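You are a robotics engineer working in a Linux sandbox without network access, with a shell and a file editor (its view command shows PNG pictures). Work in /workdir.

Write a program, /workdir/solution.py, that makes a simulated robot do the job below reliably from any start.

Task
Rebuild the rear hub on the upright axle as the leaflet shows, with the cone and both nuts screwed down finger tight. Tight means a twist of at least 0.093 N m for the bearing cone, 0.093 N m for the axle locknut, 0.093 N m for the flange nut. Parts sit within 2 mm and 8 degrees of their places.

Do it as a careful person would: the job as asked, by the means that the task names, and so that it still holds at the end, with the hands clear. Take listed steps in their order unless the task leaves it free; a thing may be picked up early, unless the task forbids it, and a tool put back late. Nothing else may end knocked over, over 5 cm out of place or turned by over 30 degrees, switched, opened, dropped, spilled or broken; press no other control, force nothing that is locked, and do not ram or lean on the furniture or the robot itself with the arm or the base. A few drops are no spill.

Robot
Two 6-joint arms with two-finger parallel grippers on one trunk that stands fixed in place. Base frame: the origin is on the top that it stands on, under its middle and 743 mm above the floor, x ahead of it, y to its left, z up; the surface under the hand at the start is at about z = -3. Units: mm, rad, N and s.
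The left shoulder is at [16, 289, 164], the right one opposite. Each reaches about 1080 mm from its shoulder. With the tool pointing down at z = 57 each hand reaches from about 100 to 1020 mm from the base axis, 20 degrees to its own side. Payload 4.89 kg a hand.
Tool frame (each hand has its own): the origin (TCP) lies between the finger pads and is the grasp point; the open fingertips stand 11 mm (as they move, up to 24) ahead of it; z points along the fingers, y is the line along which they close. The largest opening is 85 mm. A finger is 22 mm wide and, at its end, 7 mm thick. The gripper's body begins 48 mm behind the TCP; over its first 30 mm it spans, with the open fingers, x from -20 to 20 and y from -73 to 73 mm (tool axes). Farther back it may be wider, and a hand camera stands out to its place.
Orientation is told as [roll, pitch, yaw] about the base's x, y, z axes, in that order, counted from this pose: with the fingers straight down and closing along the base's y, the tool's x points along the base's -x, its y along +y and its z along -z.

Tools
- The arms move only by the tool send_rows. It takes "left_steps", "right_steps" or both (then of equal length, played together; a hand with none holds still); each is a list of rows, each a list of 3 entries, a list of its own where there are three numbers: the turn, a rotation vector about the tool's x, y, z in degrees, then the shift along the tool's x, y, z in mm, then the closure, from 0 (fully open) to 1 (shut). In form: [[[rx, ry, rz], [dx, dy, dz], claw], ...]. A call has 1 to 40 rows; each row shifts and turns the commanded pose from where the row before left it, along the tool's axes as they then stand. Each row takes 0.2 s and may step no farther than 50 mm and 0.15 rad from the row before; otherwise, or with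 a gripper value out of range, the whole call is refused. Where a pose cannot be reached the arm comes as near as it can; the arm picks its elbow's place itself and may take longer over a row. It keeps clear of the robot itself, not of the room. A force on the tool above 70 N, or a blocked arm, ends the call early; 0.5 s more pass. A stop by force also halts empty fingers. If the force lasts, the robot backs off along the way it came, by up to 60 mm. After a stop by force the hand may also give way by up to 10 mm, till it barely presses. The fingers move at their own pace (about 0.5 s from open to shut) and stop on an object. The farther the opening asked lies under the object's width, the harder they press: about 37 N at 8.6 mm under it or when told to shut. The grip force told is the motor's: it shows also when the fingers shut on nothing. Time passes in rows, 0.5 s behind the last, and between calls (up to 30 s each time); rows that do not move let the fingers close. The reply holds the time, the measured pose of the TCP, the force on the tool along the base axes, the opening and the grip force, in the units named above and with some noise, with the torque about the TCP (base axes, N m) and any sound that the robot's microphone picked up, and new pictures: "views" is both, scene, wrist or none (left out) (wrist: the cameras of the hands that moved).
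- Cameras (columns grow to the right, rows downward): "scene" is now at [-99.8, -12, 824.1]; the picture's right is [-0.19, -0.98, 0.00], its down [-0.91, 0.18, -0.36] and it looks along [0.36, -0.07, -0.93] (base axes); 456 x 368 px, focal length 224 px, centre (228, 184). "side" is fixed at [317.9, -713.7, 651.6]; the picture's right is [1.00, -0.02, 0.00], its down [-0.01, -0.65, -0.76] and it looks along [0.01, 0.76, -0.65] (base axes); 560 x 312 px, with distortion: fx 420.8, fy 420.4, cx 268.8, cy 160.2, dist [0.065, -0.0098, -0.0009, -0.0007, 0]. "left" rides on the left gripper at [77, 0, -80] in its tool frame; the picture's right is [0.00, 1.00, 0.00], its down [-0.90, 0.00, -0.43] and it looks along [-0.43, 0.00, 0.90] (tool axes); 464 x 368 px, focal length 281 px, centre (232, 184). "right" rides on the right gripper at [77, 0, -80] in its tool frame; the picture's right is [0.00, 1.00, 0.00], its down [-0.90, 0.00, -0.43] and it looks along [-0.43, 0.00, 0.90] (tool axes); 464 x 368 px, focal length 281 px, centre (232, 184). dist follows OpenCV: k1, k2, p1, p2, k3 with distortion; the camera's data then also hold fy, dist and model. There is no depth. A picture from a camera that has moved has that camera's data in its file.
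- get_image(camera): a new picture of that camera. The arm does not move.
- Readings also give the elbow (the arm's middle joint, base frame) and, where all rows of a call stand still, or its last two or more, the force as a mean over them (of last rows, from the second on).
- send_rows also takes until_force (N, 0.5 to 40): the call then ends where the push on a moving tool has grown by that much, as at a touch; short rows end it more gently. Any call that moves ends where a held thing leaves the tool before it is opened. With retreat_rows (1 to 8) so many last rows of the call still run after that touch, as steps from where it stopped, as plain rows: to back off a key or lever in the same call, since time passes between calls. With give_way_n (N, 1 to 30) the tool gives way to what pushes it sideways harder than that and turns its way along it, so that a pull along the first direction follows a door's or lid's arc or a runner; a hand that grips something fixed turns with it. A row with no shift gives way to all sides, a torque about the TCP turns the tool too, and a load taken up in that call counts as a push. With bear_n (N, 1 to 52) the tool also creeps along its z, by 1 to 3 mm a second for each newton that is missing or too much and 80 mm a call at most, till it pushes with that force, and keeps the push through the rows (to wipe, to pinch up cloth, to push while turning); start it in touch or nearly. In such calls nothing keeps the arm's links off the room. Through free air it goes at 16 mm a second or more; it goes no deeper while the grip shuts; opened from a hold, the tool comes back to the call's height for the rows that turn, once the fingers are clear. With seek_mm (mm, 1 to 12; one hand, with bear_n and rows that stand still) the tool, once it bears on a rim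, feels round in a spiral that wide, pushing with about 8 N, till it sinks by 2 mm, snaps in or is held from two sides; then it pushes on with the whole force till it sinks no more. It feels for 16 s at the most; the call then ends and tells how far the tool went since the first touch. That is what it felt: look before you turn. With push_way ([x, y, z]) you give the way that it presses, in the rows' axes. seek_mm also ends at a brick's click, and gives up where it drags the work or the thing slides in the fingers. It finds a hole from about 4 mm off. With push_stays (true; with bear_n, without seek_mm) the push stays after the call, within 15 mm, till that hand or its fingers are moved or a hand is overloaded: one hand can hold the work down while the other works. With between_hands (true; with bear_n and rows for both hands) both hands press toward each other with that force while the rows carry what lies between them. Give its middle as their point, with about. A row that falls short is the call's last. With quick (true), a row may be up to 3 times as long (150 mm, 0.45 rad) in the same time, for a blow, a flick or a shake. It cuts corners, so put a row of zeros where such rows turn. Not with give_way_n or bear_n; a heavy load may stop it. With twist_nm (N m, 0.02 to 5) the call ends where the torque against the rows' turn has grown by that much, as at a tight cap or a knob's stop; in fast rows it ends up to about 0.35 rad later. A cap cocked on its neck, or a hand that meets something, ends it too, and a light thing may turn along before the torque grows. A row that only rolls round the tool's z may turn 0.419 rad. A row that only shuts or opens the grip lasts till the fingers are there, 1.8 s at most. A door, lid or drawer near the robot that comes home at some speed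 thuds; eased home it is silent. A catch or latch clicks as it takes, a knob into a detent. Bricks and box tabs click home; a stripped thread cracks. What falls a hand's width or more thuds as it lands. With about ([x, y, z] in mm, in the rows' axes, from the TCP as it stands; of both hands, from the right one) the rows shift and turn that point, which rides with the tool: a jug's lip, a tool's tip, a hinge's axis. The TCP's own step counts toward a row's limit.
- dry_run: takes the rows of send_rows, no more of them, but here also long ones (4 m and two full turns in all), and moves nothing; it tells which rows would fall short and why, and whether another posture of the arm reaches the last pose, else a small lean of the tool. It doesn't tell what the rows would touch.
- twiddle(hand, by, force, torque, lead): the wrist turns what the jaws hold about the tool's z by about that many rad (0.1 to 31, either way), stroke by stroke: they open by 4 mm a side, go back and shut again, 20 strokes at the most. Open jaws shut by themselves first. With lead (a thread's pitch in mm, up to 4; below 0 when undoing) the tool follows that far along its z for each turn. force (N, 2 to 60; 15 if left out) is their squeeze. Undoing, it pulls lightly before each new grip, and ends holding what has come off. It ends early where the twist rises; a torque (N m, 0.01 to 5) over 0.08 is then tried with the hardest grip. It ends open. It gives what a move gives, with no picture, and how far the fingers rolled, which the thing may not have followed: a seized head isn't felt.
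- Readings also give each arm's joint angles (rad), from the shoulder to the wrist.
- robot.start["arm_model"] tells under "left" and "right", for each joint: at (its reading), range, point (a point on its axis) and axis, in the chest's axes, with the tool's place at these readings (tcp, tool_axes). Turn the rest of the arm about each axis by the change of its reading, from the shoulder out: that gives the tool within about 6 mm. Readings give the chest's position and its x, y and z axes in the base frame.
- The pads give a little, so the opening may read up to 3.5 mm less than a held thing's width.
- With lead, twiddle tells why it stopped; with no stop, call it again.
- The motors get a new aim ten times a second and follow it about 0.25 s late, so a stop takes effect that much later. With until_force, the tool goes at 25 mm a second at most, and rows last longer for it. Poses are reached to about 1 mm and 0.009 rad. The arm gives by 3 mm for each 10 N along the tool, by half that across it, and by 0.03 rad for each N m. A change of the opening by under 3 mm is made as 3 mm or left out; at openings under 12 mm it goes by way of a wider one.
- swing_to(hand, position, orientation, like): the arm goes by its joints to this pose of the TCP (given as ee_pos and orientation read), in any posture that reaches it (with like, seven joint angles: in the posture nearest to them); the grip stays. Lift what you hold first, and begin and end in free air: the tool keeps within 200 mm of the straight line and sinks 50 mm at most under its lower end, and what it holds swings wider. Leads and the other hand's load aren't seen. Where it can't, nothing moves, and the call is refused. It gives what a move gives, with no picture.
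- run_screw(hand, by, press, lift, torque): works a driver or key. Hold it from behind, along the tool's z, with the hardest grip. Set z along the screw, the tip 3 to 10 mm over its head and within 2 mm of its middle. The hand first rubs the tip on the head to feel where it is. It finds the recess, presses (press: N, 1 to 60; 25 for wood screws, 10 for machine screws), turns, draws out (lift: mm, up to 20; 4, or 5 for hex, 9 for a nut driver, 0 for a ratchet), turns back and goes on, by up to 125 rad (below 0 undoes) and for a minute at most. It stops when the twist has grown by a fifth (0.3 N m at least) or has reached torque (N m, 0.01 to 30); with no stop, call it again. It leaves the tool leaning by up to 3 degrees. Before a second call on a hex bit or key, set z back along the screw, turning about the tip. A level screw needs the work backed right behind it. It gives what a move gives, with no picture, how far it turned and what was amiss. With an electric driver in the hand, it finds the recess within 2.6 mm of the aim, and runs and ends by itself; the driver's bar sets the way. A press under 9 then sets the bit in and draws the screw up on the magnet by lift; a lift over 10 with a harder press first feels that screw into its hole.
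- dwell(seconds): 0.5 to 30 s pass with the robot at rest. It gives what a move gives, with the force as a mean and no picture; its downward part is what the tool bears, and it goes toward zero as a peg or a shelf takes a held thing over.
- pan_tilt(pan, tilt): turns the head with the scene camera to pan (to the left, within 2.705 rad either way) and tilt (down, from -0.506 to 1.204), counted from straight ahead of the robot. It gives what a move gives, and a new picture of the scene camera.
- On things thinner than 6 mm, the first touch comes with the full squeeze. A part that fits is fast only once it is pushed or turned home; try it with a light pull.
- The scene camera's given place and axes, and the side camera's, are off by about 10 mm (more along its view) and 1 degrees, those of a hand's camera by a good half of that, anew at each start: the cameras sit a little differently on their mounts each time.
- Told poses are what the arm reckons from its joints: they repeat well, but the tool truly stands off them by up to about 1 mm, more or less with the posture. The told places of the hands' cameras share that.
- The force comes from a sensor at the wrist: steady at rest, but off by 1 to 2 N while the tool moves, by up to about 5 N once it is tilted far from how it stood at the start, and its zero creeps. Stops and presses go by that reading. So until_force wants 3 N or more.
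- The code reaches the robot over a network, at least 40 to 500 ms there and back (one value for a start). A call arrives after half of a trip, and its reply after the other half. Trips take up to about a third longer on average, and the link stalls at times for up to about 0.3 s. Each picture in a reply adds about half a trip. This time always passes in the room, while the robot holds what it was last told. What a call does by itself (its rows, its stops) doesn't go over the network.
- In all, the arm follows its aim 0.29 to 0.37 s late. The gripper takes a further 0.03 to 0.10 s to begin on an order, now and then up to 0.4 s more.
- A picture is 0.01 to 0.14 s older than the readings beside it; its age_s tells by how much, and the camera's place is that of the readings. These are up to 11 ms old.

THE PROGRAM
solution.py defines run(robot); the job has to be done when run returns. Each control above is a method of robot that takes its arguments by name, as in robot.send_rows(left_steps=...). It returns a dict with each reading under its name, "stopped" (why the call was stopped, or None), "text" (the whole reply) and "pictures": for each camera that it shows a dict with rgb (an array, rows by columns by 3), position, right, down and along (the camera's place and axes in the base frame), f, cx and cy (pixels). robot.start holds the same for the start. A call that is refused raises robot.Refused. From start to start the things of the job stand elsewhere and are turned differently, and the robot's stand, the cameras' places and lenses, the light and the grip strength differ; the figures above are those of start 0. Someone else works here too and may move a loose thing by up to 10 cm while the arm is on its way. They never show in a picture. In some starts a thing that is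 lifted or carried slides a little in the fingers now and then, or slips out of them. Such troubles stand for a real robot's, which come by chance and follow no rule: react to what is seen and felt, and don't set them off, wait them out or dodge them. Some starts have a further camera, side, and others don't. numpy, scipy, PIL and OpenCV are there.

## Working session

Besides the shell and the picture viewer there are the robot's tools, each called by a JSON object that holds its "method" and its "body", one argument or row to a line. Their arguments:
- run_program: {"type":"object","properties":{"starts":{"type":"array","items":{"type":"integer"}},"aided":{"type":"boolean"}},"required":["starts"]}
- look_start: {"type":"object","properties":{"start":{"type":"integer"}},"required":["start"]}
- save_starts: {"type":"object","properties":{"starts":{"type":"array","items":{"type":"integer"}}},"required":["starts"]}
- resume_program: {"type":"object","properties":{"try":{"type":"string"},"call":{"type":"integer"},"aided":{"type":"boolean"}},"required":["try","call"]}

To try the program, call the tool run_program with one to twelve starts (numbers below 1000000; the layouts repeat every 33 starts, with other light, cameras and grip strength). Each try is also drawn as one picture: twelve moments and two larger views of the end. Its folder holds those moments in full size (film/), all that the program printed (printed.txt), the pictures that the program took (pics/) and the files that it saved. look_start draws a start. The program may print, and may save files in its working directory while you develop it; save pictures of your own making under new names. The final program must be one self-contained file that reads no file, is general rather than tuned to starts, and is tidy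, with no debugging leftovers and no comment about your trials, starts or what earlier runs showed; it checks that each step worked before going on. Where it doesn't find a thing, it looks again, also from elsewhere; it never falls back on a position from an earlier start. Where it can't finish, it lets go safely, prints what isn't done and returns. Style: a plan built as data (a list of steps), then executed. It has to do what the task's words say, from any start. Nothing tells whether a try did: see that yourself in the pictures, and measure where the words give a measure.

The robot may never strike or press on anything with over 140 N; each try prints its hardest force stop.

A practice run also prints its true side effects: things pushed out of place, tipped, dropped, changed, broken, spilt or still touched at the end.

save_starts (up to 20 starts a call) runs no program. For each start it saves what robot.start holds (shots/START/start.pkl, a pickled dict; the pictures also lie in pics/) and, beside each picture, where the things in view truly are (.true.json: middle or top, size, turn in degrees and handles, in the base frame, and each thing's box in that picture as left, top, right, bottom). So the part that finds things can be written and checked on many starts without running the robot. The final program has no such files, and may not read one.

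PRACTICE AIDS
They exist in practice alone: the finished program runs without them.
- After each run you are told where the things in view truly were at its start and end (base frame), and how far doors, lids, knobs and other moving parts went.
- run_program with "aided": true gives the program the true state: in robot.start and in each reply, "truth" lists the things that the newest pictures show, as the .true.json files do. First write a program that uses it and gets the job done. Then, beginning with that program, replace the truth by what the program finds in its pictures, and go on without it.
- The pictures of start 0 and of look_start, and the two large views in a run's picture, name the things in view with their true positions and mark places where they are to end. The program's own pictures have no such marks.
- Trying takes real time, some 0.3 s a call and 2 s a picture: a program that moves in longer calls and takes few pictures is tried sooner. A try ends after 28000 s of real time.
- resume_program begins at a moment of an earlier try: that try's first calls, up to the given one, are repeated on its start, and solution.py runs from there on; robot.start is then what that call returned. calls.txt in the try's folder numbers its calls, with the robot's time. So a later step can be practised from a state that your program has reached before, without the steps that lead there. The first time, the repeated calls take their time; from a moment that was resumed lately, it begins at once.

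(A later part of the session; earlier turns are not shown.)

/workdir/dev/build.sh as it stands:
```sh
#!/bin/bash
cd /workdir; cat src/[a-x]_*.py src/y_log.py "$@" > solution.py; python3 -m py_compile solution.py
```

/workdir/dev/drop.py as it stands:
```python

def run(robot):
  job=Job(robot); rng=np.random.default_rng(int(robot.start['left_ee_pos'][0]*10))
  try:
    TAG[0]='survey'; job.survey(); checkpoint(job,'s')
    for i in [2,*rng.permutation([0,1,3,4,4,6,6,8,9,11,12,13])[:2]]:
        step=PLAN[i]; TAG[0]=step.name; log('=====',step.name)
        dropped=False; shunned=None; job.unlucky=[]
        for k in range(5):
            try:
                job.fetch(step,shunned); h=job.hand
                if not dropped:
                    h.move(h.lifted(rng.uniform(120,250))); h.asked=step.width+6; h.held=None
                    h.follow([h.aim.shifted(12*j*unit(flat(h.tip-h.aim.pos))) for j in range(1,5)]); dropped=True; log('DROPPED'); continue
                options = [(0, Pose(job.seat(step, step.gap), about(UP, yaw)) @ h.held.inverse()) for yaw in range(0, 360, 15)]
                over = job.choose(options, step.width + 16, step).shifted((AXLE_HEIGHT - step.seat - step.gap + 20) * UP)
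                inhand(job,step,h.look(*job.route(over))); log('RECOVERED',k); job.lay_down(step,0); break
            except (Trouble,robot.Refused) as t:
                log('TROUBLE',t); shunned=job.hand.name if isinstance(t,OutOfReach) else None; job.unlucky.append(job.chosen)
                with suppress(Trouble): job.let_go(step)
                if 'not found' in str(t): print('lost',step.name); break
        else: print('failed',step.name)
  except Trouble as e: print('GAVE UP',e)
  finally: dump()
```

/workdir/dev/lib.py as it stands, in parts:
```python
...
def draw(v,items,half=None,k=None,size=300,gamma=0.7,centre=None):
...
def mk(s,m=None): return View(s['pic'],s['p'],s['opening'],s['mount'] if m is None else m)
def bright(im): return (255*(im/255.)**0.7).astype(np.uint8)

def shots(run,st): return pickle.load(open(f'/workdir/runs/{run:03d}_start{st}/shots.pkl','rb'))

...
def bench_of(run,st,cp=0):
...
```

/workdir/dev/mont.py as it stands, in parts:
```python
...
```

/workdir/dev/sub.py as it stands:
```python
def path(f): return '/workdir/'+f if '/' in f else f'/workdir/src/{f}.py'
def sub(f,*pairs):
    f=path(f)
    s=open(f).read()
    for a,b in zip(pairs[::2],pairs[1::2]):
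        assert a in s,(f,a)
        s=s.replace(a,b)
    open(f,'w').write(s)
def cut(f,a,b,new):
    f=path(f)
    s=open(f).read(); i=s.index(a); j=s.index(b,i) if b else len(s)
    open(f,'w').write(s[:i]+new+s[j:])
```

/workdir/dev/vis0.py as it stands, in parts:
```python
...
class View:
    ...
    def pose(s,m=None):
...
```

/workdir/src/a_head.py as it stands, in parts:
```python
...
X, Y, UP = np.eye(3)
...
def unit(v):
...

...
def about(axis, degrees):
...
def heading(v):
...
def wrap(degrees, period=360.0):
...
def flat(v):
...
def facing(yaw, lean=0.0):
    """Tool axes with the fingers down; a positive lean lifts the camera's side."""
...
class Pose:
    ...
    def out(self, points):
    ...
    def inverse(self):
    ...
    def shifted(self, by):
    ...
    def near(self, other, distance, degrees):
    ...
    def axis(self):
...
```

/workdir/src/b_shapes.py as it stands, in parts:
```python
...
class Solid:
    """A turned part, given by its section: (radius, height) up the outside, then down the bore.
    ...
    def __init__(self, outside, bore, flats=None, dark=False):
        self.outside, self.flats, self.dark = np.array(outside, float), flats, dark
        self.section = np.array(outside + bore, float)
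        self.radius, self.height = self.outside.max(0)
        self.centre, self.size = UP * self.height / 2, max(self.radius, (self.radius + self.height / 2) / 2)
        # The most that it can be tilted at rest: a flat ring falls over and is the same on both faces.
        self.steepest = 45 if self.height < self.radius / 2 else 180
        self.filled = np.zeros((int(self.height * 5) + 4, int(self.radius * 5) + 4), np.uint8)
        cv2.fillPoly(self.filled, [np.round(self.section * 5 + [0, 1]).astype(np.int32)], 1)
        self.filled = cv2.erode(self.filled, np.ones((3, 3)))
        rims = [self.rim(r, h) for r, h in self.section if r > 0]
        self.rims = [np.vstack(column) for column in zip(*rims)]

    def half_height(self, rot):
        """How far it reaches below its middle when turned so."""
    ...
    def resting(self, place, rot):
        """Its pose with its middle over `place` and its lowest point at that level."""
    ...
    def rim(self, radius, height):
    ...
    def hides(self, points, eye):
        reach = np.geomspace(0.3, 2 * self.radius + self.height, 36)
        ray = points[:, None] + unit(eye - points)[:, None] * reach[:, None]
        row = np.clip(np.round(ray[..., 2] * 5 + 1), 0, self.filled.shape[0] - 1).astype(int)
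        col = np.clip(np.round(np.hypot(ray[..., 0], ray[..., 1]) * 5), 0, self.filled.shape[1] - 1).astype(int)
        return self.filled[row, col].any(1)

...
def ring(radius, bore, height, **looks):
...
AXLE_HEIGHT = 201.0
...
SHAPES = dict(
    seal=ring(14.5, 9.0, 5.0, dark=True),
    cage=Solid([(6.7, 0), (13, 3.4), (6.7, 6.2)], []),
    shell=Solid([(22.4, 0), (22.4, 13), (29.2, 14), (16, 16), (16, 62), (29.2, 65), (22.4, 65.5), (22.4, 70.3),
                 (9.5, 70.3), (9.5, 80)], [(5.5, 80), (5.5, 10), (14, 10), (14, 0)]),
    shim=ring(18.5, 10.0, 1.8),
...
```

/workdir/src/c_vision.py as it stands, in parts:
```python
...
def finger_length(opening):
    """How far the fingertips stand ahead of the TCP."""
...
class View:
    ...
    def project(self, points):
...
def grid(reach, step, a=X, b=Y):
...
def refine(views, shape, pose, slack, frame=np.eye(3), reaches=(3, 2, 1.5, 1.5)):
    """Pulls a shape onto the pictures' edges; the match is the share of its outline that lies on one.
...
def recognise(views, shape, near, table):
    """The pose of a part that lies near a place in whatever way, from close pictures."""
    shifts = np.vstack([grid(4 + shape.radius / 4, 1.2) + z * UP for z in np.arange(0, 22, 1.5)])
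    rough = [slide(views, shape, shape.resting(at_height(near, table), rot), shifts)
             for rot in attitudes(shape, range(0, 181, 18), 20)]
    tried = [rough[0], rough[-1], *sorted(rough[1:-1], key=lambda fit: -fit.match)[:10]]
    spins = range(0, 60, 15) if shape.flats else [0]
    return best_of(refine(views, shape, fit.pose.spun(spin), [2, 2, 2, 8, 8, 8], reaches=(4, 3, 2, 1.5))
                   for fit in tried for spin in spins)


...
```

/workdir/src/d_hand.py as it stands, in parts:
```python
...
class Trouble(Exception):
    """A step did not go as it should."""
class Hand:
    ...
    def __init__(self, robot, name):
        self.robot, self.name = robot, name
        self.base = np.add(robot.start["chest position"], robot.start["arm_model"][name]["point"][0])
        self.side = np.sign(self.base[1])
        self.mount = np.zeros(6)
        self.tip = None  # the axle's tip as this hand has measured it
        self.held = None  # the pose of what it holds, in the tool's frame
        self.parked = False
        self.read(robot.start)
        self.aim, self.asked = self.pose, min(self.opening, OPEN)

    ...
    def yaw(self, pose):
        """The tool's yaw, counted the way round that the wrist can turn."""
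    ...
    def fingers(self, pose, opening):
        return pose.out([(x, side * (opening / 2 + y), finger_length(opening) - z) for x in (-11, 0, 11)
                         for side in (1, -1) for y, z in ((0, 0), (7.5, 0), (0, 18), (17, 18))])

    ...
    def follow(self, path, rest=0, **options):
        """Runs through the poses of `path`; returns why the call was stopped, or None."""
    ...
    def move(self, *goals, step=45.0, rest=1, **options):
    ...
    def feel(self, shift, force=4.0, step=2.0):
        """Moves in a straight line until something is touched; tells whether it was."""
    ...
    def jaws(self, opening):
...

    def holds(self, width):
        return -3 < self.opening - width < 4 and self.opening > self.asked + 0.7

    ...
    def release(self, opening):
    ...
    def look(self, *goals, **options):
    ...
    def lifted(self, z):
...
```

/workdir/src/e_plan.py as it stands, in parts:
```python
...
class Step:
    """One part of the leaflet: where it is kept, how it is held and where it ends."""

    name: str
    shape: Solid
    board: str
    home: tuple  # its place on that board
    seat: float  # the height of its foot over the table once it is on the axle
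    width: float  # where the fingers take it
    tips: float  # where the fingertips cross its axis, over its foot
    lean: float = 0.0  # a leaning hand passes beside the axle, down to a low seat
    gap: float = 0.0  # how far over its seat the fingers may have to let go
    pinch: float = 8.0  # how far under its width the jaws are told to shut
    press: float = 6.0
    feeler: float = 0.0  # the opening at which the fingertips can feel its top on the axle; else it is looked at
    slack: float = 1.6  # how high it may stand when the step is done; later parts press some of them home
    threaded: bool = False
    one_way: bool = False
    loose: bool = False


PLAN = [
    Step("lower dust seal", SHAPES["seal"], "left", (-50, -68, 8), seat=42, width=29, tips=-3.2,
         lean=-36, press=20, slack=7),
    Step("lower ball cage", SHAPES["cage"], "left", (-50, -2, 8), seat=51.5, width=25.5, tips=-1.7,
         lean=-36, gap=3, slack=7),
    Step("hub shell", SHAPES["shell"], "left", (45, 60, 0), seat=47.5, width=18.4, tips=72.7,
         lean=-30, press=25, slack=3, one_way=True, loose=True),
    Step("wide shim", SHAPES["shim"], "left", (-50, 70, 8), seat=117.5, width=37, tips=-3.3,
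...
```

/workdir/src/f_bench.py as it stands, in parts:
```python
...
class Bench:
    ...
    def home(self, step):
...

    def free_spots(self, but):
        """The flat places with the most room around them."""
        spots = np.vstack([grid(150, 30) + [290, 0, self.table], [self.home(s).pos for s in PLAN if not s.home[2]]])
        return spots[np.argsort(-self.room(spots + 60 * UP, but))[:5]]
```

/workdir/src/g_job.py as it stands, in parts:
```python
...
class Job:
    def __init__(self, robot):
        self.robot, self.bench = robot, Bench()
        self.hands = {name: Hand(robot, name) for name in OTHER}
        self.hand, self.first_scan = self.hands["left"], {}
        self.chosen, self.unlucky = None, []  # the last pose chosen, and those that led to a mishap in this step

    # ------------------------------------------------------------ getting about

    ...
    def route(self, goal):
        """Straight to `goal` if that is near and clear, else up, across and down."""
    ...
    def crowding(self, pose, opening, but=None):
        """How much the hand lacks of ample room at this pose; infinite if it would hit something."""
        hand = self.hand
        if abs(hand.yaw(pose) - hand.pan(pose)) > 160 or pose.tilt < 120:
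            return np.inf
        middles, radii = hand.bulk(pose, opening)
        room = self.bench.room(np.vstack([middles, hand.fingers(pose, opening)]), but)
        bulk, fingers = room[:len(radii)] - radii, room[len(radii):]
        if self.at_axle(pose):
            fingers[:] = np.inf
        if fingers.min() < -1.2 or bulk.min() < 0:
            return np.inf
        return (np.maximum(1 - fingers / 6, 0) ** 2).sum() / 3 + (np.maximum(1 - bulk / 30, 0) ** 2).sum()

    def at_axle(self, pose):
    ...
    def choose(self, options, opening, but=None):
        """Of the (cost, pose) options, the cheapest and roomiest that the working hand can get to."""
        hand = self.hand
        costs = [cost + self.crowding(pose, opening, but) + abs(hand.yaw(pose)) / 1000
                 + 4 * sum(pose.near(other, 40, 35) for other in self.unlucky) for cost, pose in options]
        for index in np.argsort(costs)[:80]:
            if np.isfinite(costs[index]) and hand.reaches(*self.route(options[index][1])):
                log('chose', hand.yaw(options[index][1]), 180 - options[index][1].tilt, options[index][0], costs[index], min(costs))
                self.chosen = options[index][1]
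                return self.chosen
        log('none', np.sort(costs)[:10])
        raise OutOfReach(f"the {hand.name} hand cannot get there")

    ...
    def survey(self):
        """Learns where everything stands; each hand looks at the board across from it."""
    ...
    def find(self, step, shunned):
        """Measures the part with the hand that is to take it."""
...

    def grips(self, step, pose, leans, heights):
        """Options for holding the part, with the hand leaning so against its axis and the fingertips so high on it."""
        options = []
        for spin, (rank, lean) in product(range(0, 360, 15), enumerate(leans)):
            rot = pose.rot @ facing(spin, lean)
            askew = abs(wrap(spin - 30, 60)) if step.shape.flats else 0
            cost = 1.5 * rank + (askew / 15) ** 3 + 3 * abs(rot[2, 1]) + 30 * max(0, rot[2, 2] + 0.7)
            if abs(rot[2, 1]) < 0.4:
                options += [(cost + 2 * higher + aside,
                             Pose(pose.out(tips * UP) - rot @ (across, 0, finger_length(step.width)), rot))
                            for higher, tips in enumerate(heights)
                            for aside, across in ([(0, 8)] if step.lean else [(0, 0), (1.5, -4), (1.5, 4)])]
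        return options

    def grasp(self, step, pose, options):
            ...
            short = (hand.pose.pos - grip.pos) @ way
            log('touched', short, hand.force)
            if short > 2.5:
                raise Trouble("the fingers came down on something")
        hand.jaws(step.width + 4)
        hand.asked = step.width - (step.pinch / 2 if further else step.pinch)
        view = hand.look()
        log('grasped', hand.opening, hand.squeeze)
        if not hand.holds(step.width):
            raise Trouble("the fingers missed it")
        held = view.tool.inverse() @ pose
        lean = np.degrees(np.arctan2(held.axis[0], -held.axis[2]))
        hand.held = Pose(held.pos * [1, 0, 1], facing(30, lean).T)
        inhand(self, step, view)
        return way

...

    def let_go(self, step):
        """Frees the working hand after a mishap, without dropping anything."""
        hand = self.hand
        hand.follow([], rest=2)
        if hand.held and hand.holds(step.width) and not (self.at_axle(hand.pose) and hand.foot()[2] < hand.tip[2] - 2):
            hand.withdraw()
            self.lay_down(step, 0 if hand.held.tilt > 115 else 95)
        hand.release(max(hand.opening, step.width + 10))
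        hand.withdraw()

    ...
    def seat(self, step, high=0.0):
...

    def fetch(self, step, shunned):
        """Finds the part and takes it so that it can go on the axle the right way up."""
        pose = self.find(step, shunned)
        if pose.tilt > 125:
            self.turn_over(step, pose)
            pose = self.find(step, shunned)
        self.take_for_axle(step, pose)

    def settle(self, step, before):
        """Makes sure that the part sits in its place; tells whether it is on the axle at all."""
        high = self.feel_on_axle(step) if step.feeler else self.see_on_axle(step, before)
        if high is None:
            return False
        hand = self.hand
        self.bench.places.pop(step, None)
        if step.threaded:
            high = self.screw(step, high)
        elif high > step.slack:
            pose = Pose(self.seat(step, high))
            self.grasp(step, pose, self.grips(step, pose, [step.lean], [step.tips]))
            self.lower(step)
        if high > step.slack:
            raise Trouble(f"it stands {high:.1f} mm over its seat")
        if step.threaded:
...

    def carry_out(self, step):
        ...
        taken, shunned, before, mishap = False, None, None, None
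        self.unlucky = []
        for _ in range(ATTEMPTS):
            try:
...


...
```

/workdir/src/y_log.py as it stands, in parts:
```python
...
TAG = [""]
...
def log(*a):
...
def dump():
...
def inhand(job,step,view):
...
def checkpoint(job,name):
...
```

View /tmp/a.png

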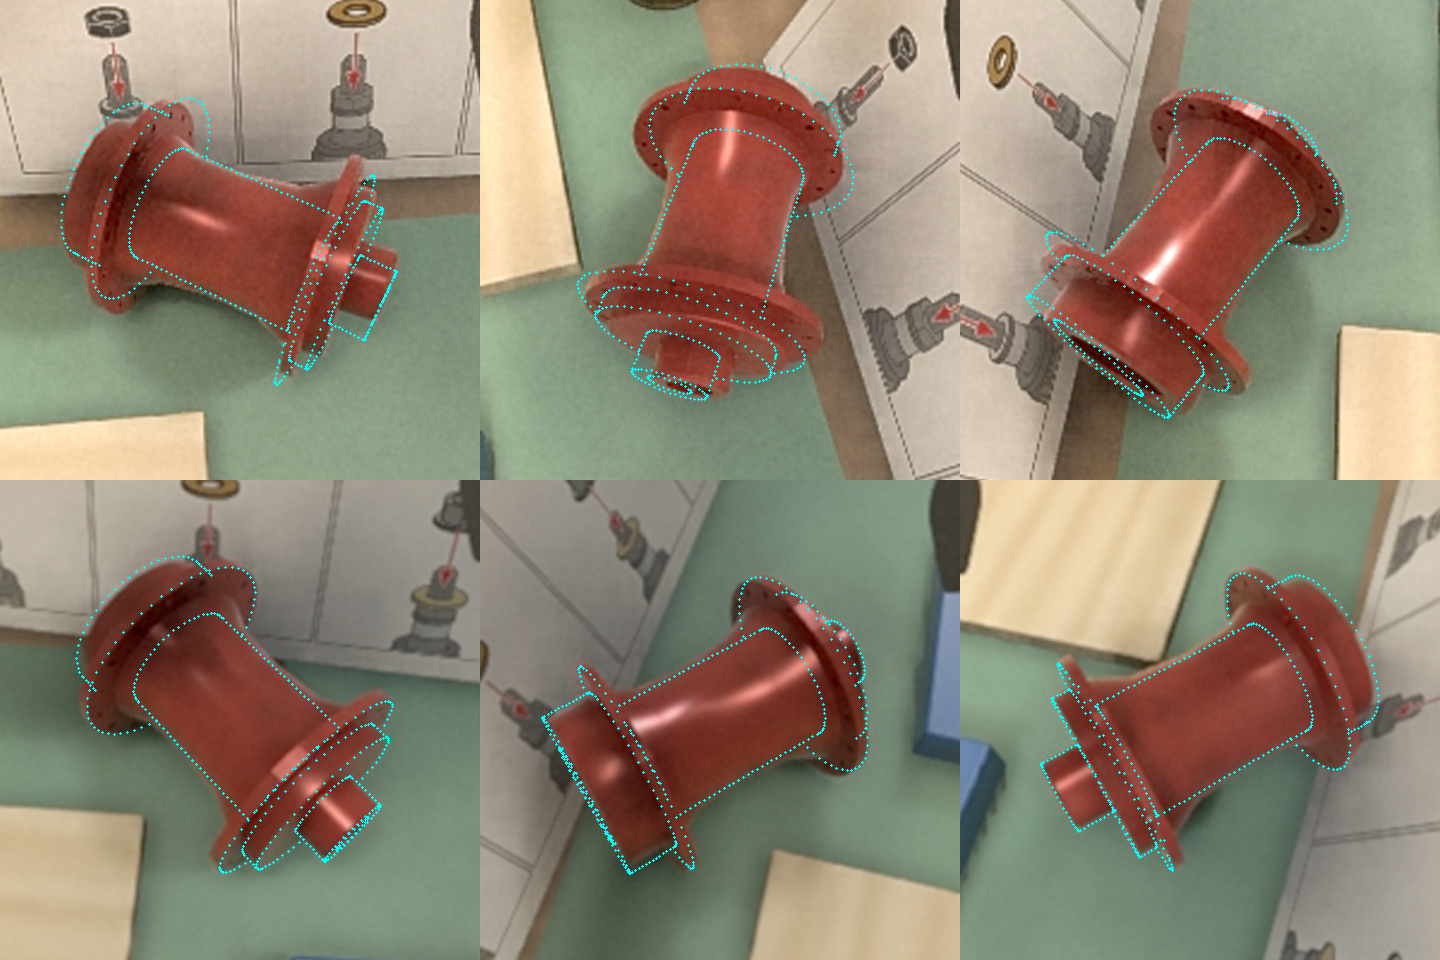

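```bash
cd /workdir/dev; cat > e1.py <<'E'
from sub import *
sub('b_shapes','''        rims = [self.rim(r, h) for r, h in self.section if r > 0]
''','''        ways = unit(self.section - np.roll(self.section, 1, 0))
        sharp = (ways * np.roll(ways, -1, 0)).sum(1) < 0.95
        rims = [self.rim(r, h) for r, h in self.section[sharp] if r > 0]
''','''Solid([(22.4, 0), (22.4, 13), (29.2, 14), (16, 16), (16, 62), (29.2, 65), (22.4, 65.5), (22.4, 70.3),
                 (9.5, 70.3), (9.5, 80)], [''','''Solid([(22.4, 0), (22.4, 12), (29.1, 12), (29.1, 15), (19, 15), (16, 25), (16, 52), (19, 62), (29.1, 62),
                 (29.1, 65), (22.4, 65), (22.4, 70.3), (9.5, 70.3), (9.5, 80)],
                [''')
sub('c_vision','[2, 2, 2, 8, 8, 8], reaches=(4, 3, 2, 1.5))','[2, 2, 2, 8, 8, 8], reaches=reaches)',
'''    spins = range(0, 60, 15) if shape.flats else [0]
''','''    spins = range(0, 60, 15) if shape.flats else [0]
    reaches = [reach for reach in (12, 8, 6) if reach < shape.size / 2.5] + [4, 3, 2, 1.5]
''')
E
python3 e1.py; cat > t1.py <<'E'
from lib import *
rows=[]
for st,p in ((123,[452,90,23.]),(129,[374,142,28.]),(129,[323,331,48.])):
    S=[s for s in shots(31,st) if s['tag']=='hub shell' and np.linalg.norm(s['p'][:2]-p[:2])<12][:3]
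    V=[mk(s) for s in S]; sh=SHAPES['shell']
    f=recognise(V,sh,np.array(p),bench_of(31,st,'s').table); print(f.match,f.pose.out(sh.centre),f.pose.tilt)
    rows.append(np.hstack([draw(v,[(sh,f.pose)],size=440,half=95) for v in V]))
cv2.imwrite('/tmp/a.png',np.vstack(rows)[...,::-1])
E
python3 t1.py
```

```text
0.504052991399294 [453.28  90.76  24.38] 90.03921430368554
0.47783635006861147 [373.79 142.42  28.19] 89.92576540711335
0.6335779370012461 [322.04 331.41  47.42] 0.0391126821014818
```

View /tmp/a.png

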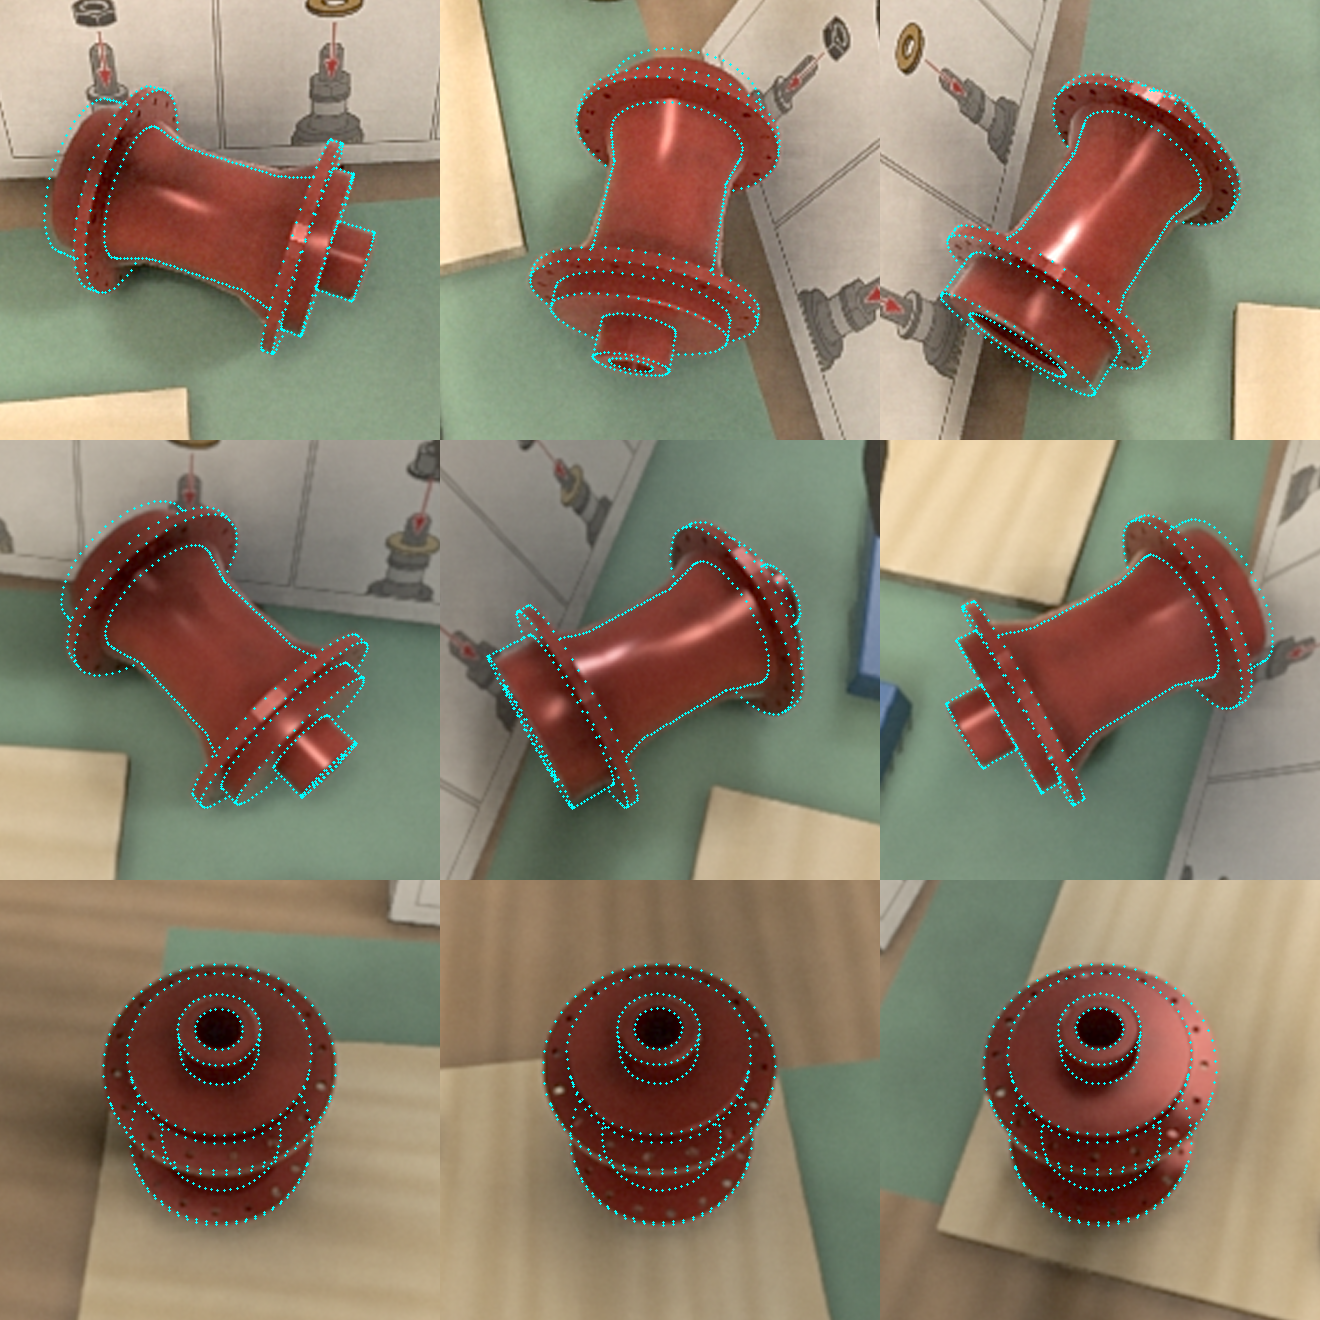

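```bash
cd /workdir/dev; python3 - <<'E'
from sub import *
sub('b_shapes','''Solid([(22.4, 0), (22.4, 12), (29.1, 12), (29.1, 15), (19, 15), (16, 25), (16, 52), (19, 62), (29.1, 62),
                 (29.1, 65),''','''Solid([(21, 0), (22.4, 1.5), (22.4, 12), (29.1, 12), (29.1, 15), (19.5, 15), (16, 26), (16, 49), (20, 62),
                 (29.1, 62), (29.1, 65),''','2 * self.radius + self.height, 36)','2 * self.radius + self.height, 24 + int(1.5 * self.size))')
E
awk -v s="===== lower dust" 'index($0,"=====")==1{f=(index($0,s)==1)} f' ../runs/031_start123/log.txt | grep -v "^   #" | sed -n '/^recognised \[298.91/,$p' | grep -B1 -E "still|grasped|TROUBLE|recog" | cut -c1-120
awk -v s="===== bearing" 'index($0,"=====")==1{f=(index($0,s)==1)} f' ../runs/031_start131/log.txt | grep -v "^   #" | grep -B1 -E "still|touched" | cut -c1-120
cat > t1.py <<'E'
from lib import *
rows=[]
for st,name,p in ((123,'lower dust seal',[298,89,5.]),(131,'bearing cone',[297,-140,4.])):
    S=[s for s in shots(31,st) if s['tag']==name and np.linalg.norm(s['p'][:2]-p[:2])<40]
    V=[mk(S[i]) for i in (0,1,3,4)]
    rows.append(np.hstack([draw(v,[(ring(1,.5,1),Pose(np.array(p)))],size=350,half=110) for v in V]))
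S=[s for s in shots(31,131) if s['tag']=='flange nut' and s['p'][2]>280][:8]
ims=[]
for s in S:
    v=mk(s); im=bright(v.rgb); c=v.project(np.array([118,-128,3.])); cv2.circle(im,(int(c[0]),int(c[1])),16,(0,255,255),1); ims.append(cv2.resize(im,(350,278),interpolation=cv2.INTER_AREA))
rows+=[np.hstack(ims[:4]),np.hstack(ims[4:])]
cv2.imwrite('/tmp/a.png',np.vstack(rows)[...,::-1])
E
python3 t1.py
```

```text
recognised [298.91  89.33   5.91] 33.01 0.72 [] TRUE off [-0.9 -0.3 -0.9] tilt 34
chose -97.69 8.99 0.42 1.69 1.69
still there [0.23 0.13 0.  ] 0.76
grasped 23.6 7.5
TROUBLE the fingers missed it
--
chose 140.0 0.0 0.5 0.64 0.64
recognised [298.59  89.45   4.81] 27.23 0.71 [] TRUE off [-0.6 -0.4 -0.8] tilt 28
chose -58.98 17.77 2.69 3.11 3.11
still there [-0.1   0.03  0.  ] 0.75
grasped 23.2 5.3
TROUBLE the fingers missed it
--
chose -80.0 0.0 1.0 1.08 1.08
recognised [299.48  89.54   4.8 ] 26.86 0.72 [] TRUE off [-0.5  0.5 -0.8] tilt 28
chose -112.09 17.88 0.68 6.42 6.42
still there [0.26 0.33 0.  ] 0.68
touched 0.72 [1.  0.1 0.4]
grasped 23.2 5.6
TROUBLE the fingers missed it
--
chose -80.0 0.0 1.01 1.09 1.09
recognised [298.56  89.46   4.49] 26.21 0.7 [] TRUE off [-0.6 -0.5 -0.5] tilt 29
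chose -57.8 18.07 2.66 7.15 7.15
still there [-0.27 -0.08  0.  ] 0.66
grasped 23.2 5.6
TROUBLE the fingers missed it
chose 4.0 0.0 0.0 0.0 0.0
still there [0.24 0.05 0.  ] 0.54
--
chose -100.5 48.0 0.93 2.39 2.39
still there [-0.01 -0.38  0.  ] 0.46
touched 2.23 [2.9 2.1 1.9]
--
chose -138.96 48.0 0.93 2.52 2.52
still there [-0.02  0.01  0.  ] 0.56
touched 4.84 [0.8 0.9 1.3]
--
chose -61.43 40.0 1.5 2.91 2.91
still there [-0.12 -0.26  0.  ] 0.45
touched 3.98 [3.2 2.6 2. ]
--
chose 42.16 48.0 2.43 3.74 3.74
still there [0.23 0.36 0.  ] 0.52
touched 8.53 [-2.   2.6 -0.1]
```

View /tmp/a.png

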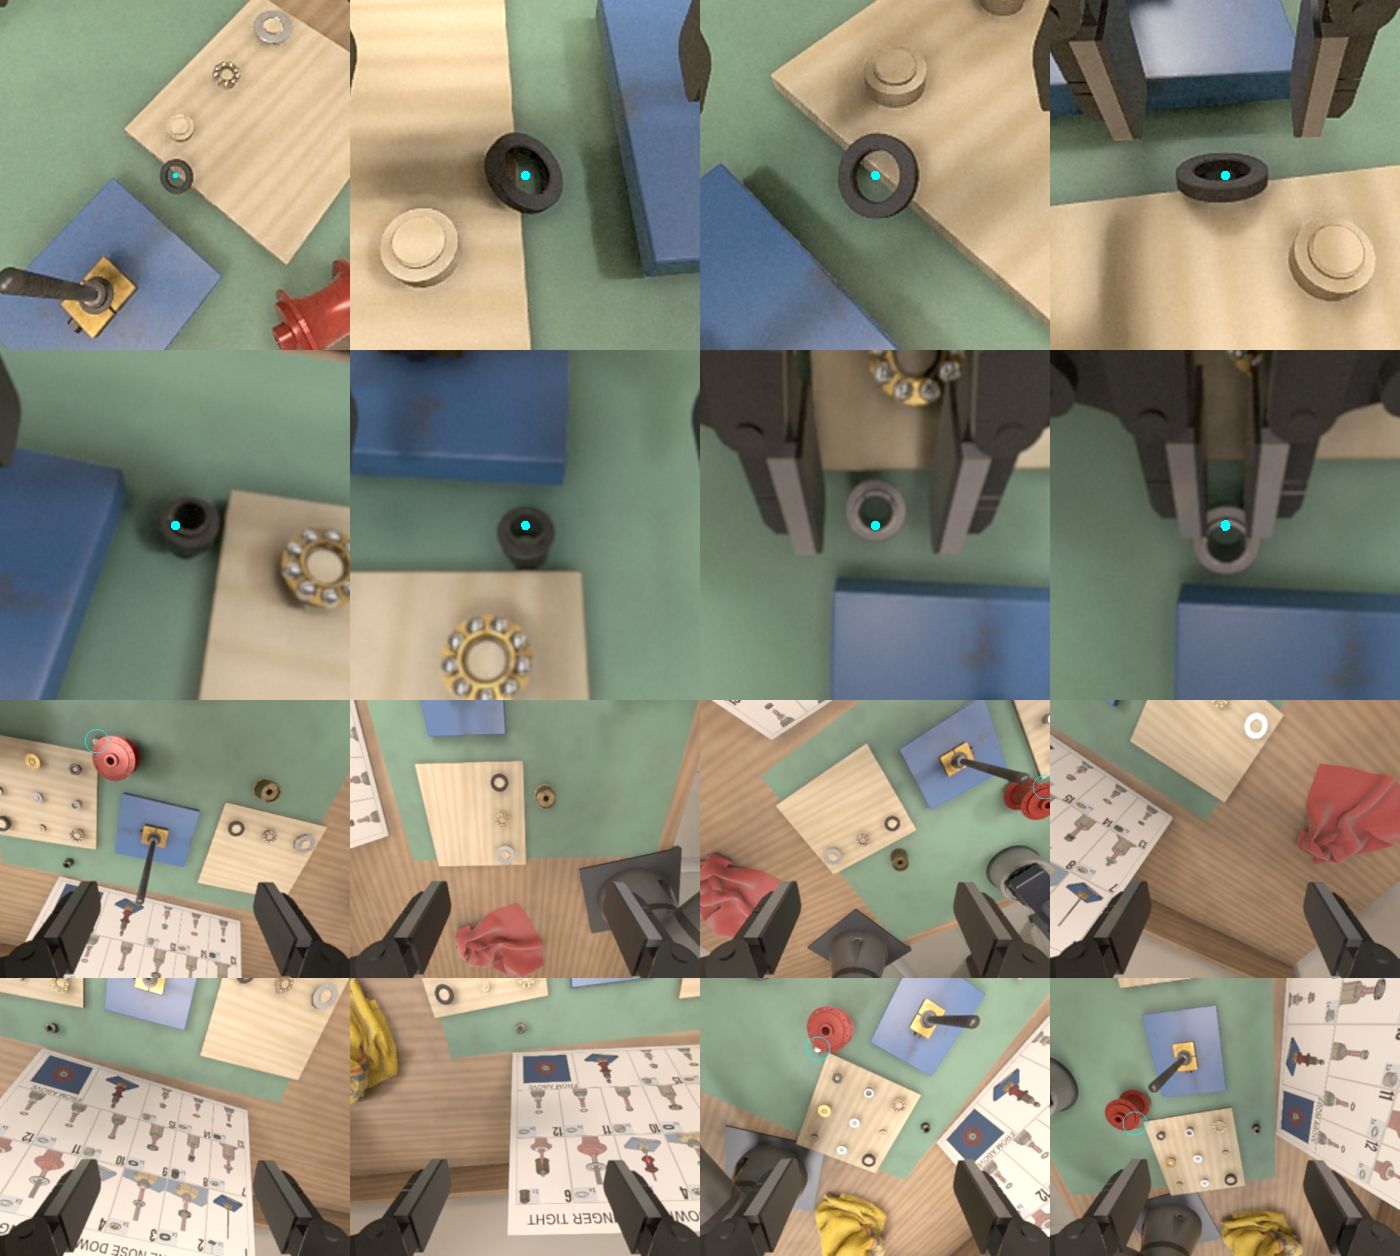

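```bash
cd /workdir/dev; cat > e1.py <<'E'
from sub import *
sub('d_hand','for y, z in ((0, 0), (7.5, 0), (0, 18), (17, 18))])','for y, z in ((0, 0), (7.5, 0), (4, 6), (4, 12), (0, 18), (17, 18))])',
'''        self.held = None  # the pose of what it holds, in the tool's frame
''','''        self.held, self.width = None, 0.0  # the pose of what it holds, in the tool's frame, and its width
''','''    def holds(self, width):
        return -3 < self.opening - width < 4 and''','''    def holds(self):
        return -3 < self.opening - self.width < 6 and''')
sub('e_plan','''    threaded: bool = False
''','''    waist: tuple = ()  # width and height of the place to take it by if it has fallen over and is too heavy for its end
    threaded: bool = False
''','lean=-30, press=25, slack=3, one_way','lean=-30, press=25, slack=3, waist=(32, 27), one_way')
cut('f_bench','    def free_spots(',None,'''    def free_spots(self, but):
        """The flat places with the most room around them, and that room."""
        spots = np.vstack([grid(150, 30) + [290, 0, self.table], [self.home(s).pos for s in PLAN if not s.home[2]]])
        room = self.room(spots + 60 * UP, but)
        return [(spots[index], room[index]) for index in np.argsort(-room)[:16]]


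''')
sub('g_job','hand.holds(step.width)','hand.holds()','(np.maximum(1 - fingers / 6, 0) ** 2).sum() / 3','(np.maximum(1 - fingers / 6, 0) ** 2).sum() / 3.5')
cut('g_job','        for index in np.argsort(costs)[:80]:',"        log('none'",'''        refused = []
        for index in np.argsort(costs):
            pose = options[index][1]
            if np.isinf(costs[index]) or len(refused) > 60 or any(pose.near(other, 70, 8) for other in refused):
                continue
            if hand.reaches(*self.route(pose)):
                log('chose', hand.yaw(pose), 180 - pose.tilt, options[index][0], costs[index], min(costs))
                self.chosen = pose
                return pose
            refused.append(pose)
''')
cut('g_job','    def grips(self','    def let_go(','''    def grips(self, step, pose, leans, heights, width):
        """Options for holding the part, with the hand leaning so against its axis and the fingertips so high on it."""
        options = []
        for spin, (rank, lean) in product(range(0, 360, 15), enumerate(leans)):
            rot = pose.rot @ facing(spin, lean)
            askew = abs(wrap(spin - 30, 60)) if step.shape.flats else 0
            cost = 1.5 * rank + (askew / 15) ** 3 + 3 * abs(rot[2, 1]) + 30 * max(0, rot[2, 2] + 0.7)
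            offsets = [(0, -8 * np.sign(lean))] if step.lean else [(0, 0), (1.5, -4), (1.5, 4)]
            if abs(rot[2, 1]) < 0.4:
                options += [(cost + 2 * higher + aside,
                             Pose(pose.out(tips * UP) - rot @ (across, 0, finger_length(width)), rot))
                            for higher, tips in enumerate(heights) for aside, across in offsets]
        return options

    def grasp(self, step, pose, options, width):
        """Shuts the fingers on the part; returns the way out."""
        hand, shape = self.hand, step.shape
        grip = self.choose(options, width + 12, step)
        way = unit(UP - grip.rot[2, 1] * grip.rot[:, 1])
        top = pose.out(shape.centre)[2] + shape.half_height(-pose.rot)
        dip = top - hand.fingers(grip, width)[:, 2].min()
        hand.asked, hand.width = width + 12, width
        view = hand.look(*self.route(grip.shifted((dip + 10) * way)))
        if not self.at_axle(grip):
            fit = refine([view], shape, pose, [1, 1, 0, 0, 0, 0])
            log('still there', fit.pose.pos - pose.pos, fit.match)
            if fit.match < 0.25:
                raise Trouble("it has moved")
        # A part so thin that the fingers barely pass it is taken from the floor that it lies on.
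        further = 3.0 if dip < 3 else 0.0
        if hand.feel(-(dip + 6) * way, 5, 3) or hand.feel(-(4 + further) * way, 3.5, 0.8):
            short = (hand.pose.pos - grip.pos) @ way
            log('touched', short, hand.force)
            if short > 2.5:
                raise Trouble("the fingers came down on something")
        hand.jaws(width + 4)
        hand.asked = width - (step.pinch / 2 if further else step.pinch)
        hand.move(rest=2)
        log('grasped', hand.opening, hand.squeeze)
        if not hand.holds():
            raise Trouble("the fingers missed it")
        held = hand.pose.inverse() @ pose
        lean = np.degrees(np.arctan2(held.axis[0], -held.axis[2]))
        hand.held = Pose(held.pos * [1, 0, 1], facing(30, lean).T)
        return way

    def take(self, step, pose, options, width):
        way = self.grasp(step, pose, options, width)
        self.hand.move(self.hand.aim.shifted(15 * way), step=6)

    def take_for_axle(self, step, pose):
        leans = ([step.lean] if step.lean else [0, -15, 15]) + [-30, -42, -50, -58] * bool(pose.tilt > 30)
        flush = 2.2 if step.lean else 0.4
        heights = [step.tips, flush if step.tips < flush else min(step.tips + 3, step.shape.height - 3)]
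        self.take(step, pose, self.grips(step, pose, leans, heights, step.width), step.width)

    def lay_down(self, step, tilt):
        """Lays the held part on a free spot with its axis tilted so."""
        hand, shape = self.hand, step.shape
        rots = [about(UP, yaw) @ about(Y, sign * tilt) @ about(UP, -30) for yaw in range(0, 360, 20) for sign in (1, -1)]
        options = [(np.linalg.norm(spot - hand.aim.pos) / 500 - room / 4,
                    shape.resting(spot + 12 * UP, rot) @ hand.held.inverse())
                   for spot, room in self.bench.free_spots(step) for rot in rots]
        hand.move(*self.route(self.choose(options, 2 * shape.radius + 12, step)))
        hand.feel(-18 * UP, 3.5, 1)
        self.bench.places[step] = hand.pose @ hand.held
        hand.release(2 * shape.radius + 12)
        hand.move(hand.aim.shifted(70 * UP))

    def move_clear(self, step, pose):
        """Takes a part from an awkward place with an upright hand and lays it where there is room."""
        shape, lying = step.shape, 45 < pose.tilt < 135
        width = step.waist[0] if step.waist and lying else step.width
        middle = pose.out(shape.centre) + (0 if lying else max(shape.height / 2 - 3, 0)) * UP
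        options = [(8 * abs(rot[:, 1] @ pose.axis) + abs(across) / 4 - under / 2,
                    Pose(middle - rot @ (across, 0, finger_length(width) - under), rot))
                   for rot in (facing(heading(pose.axis) + yaw) for yaw in range(0, 360, 15))
                   for under, across in product((5, 3, 1), (0, -4, 4)) if abs(rot[:, 1] @ pose.axis) < 0.3]
        self.take(step, pose, options, width)
        self.lay_down(step, pose.tilt)

    def turn_over(self, step, pose):
        """Lays a part that stands on its head on its side."""
        tips, flipped = max(step.shape.height / 2 + 1, step.shape.height - 20, 9), step.shape.flipped(pose)
        width = 2 * step.shape.radius if step.waist else step.width
        self.take(step, pose, self.grips(step, flipped, [48, 40], [tips, tips + 3], width), width)
        self.lay_down(step, 95)

    def stand_up(self, step, pose):
        width, tips = step.waist
        self.take(step, pose, self.grips(step, pose, [63], [tips], width), width)
        self.lay_down(step, 6)

''')
sub('g_job','self.grasp(step, pose, self.grips(step, pose, [step.lean], [step.tips]))','self.grasp(step, pose, self.grips(step, pose, [step.lean], [step.tips], step.width), step.width)',
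'hand.release(max(hand.opening, step.width + 10))','hand.release(max(hand.opening, hand.width + 10))',
'''        self.unlucky = []
        for _ in''','''        self.unlucky, self.fumbles = [], []
        for _ in''',
'''        self.chosen, self.unlucky = None, []  # the last pose chosen, and those that led to a mishap in this step
''','''        self.chosen, self.unlucky = None, []  # the last pose chosen, and those that led to a mishap in this step
        self.fumbles = []  # where the part of this step lay at each try to take it
''')
cut('g_job','    def fetch(self','    def settle(','''    def fetch(self, step, shunned):
        """Finds the part and takes it so that it can go on the axle the right way up."""
        pose = self.find(step, shunned)
        fumbles = sum(pose.near(other, 20, 181) for other in self.fumbles)
        self.fumbles.append(pose)
        if fumbles % 2 and not pose.near(self.bench.home(step), 5, 181):
            self.move_clear(step, pose)
            pose = self.find(step, None)
        if pose.tilt > 125:
            self.turn_over(step, pose)
            pose = self.find(step, shunned)
        if step.waist and pose.tilt > 45:
            self.stand_up(step, pose)
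            pose = self.find(step, None)
        self.take_for_axle(step, pose)

''')
open('/workdir/dev/drop.py','w').write('''

def run(robot):
  job=Job(robot); rng=np.random.default_rng(int(robot.start['left_ee_pos'][0]*10))
  try:
    TAG[0]='survey'; job.survey(); checkpoint(job,'s')
    for i in [*rng.permutation([0,1,3,4,4,6,6,8,9,11,12,13])[:2],2]:
        step=PLAN[i]; TAG[0]=step.name; log('=====',step.name)
        dropped=False; shunned=None; job.unlucky=[]; job.fumbles=[]
        for k in range(6):
            try:
                job.fetch(step,shunned); h=job.hand
                if not dropped:
                    h.move(h.lifted(rng.uniform(200,260))); h.asked=step.width+6; h.held=None
                    if i==2: h.asked=10; h.move(Pose(h.aim.pos+[-30,-30,-100],facing(rng.uniform(-90,90),15))); h.asked=30
                    h.follow([h.aim.shifted(12*j*unit(flat(h.tip-h.aim.pos))) for j in range(1,5 if i!=2 else 2)]); dropped=True; job.fumbles=[]; log('DROPPED'); continue
                options = [(0, Pose(job.seat(step, step.gap), about(UP, yaw)) @ h.held.inverse()) for yaw in range(0, 360, 15)]
                over = job.choose(options, step.width + 16, step).shifted((AXLE_HEIGHT - step.seat - step.gap + 20) * UP)
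                inhand(job,step,h.look(*job.route(over))); log('RECOVERED',k); print(step.name,k); job.lay_down(step,0); break
            except (Trouble,robot.Refused) as t:
                log('TROUBLE',t); shunned=job.hand.name if isinstance(t,OutOfReach) else None; job.unlucky.append(job.chosen)
                with suppress(Trouble): job.let_go(step)
                if 'not found' in str(t): print('lost',step.name); break
        else: print('failed',step.name)
  except Trouble as e: print('GAVE UP',e)
  finally: dump()
''')
E
python3 e1.py; cd ..; dev/build.sh dev/drop.py
```

```text
(no output)
```

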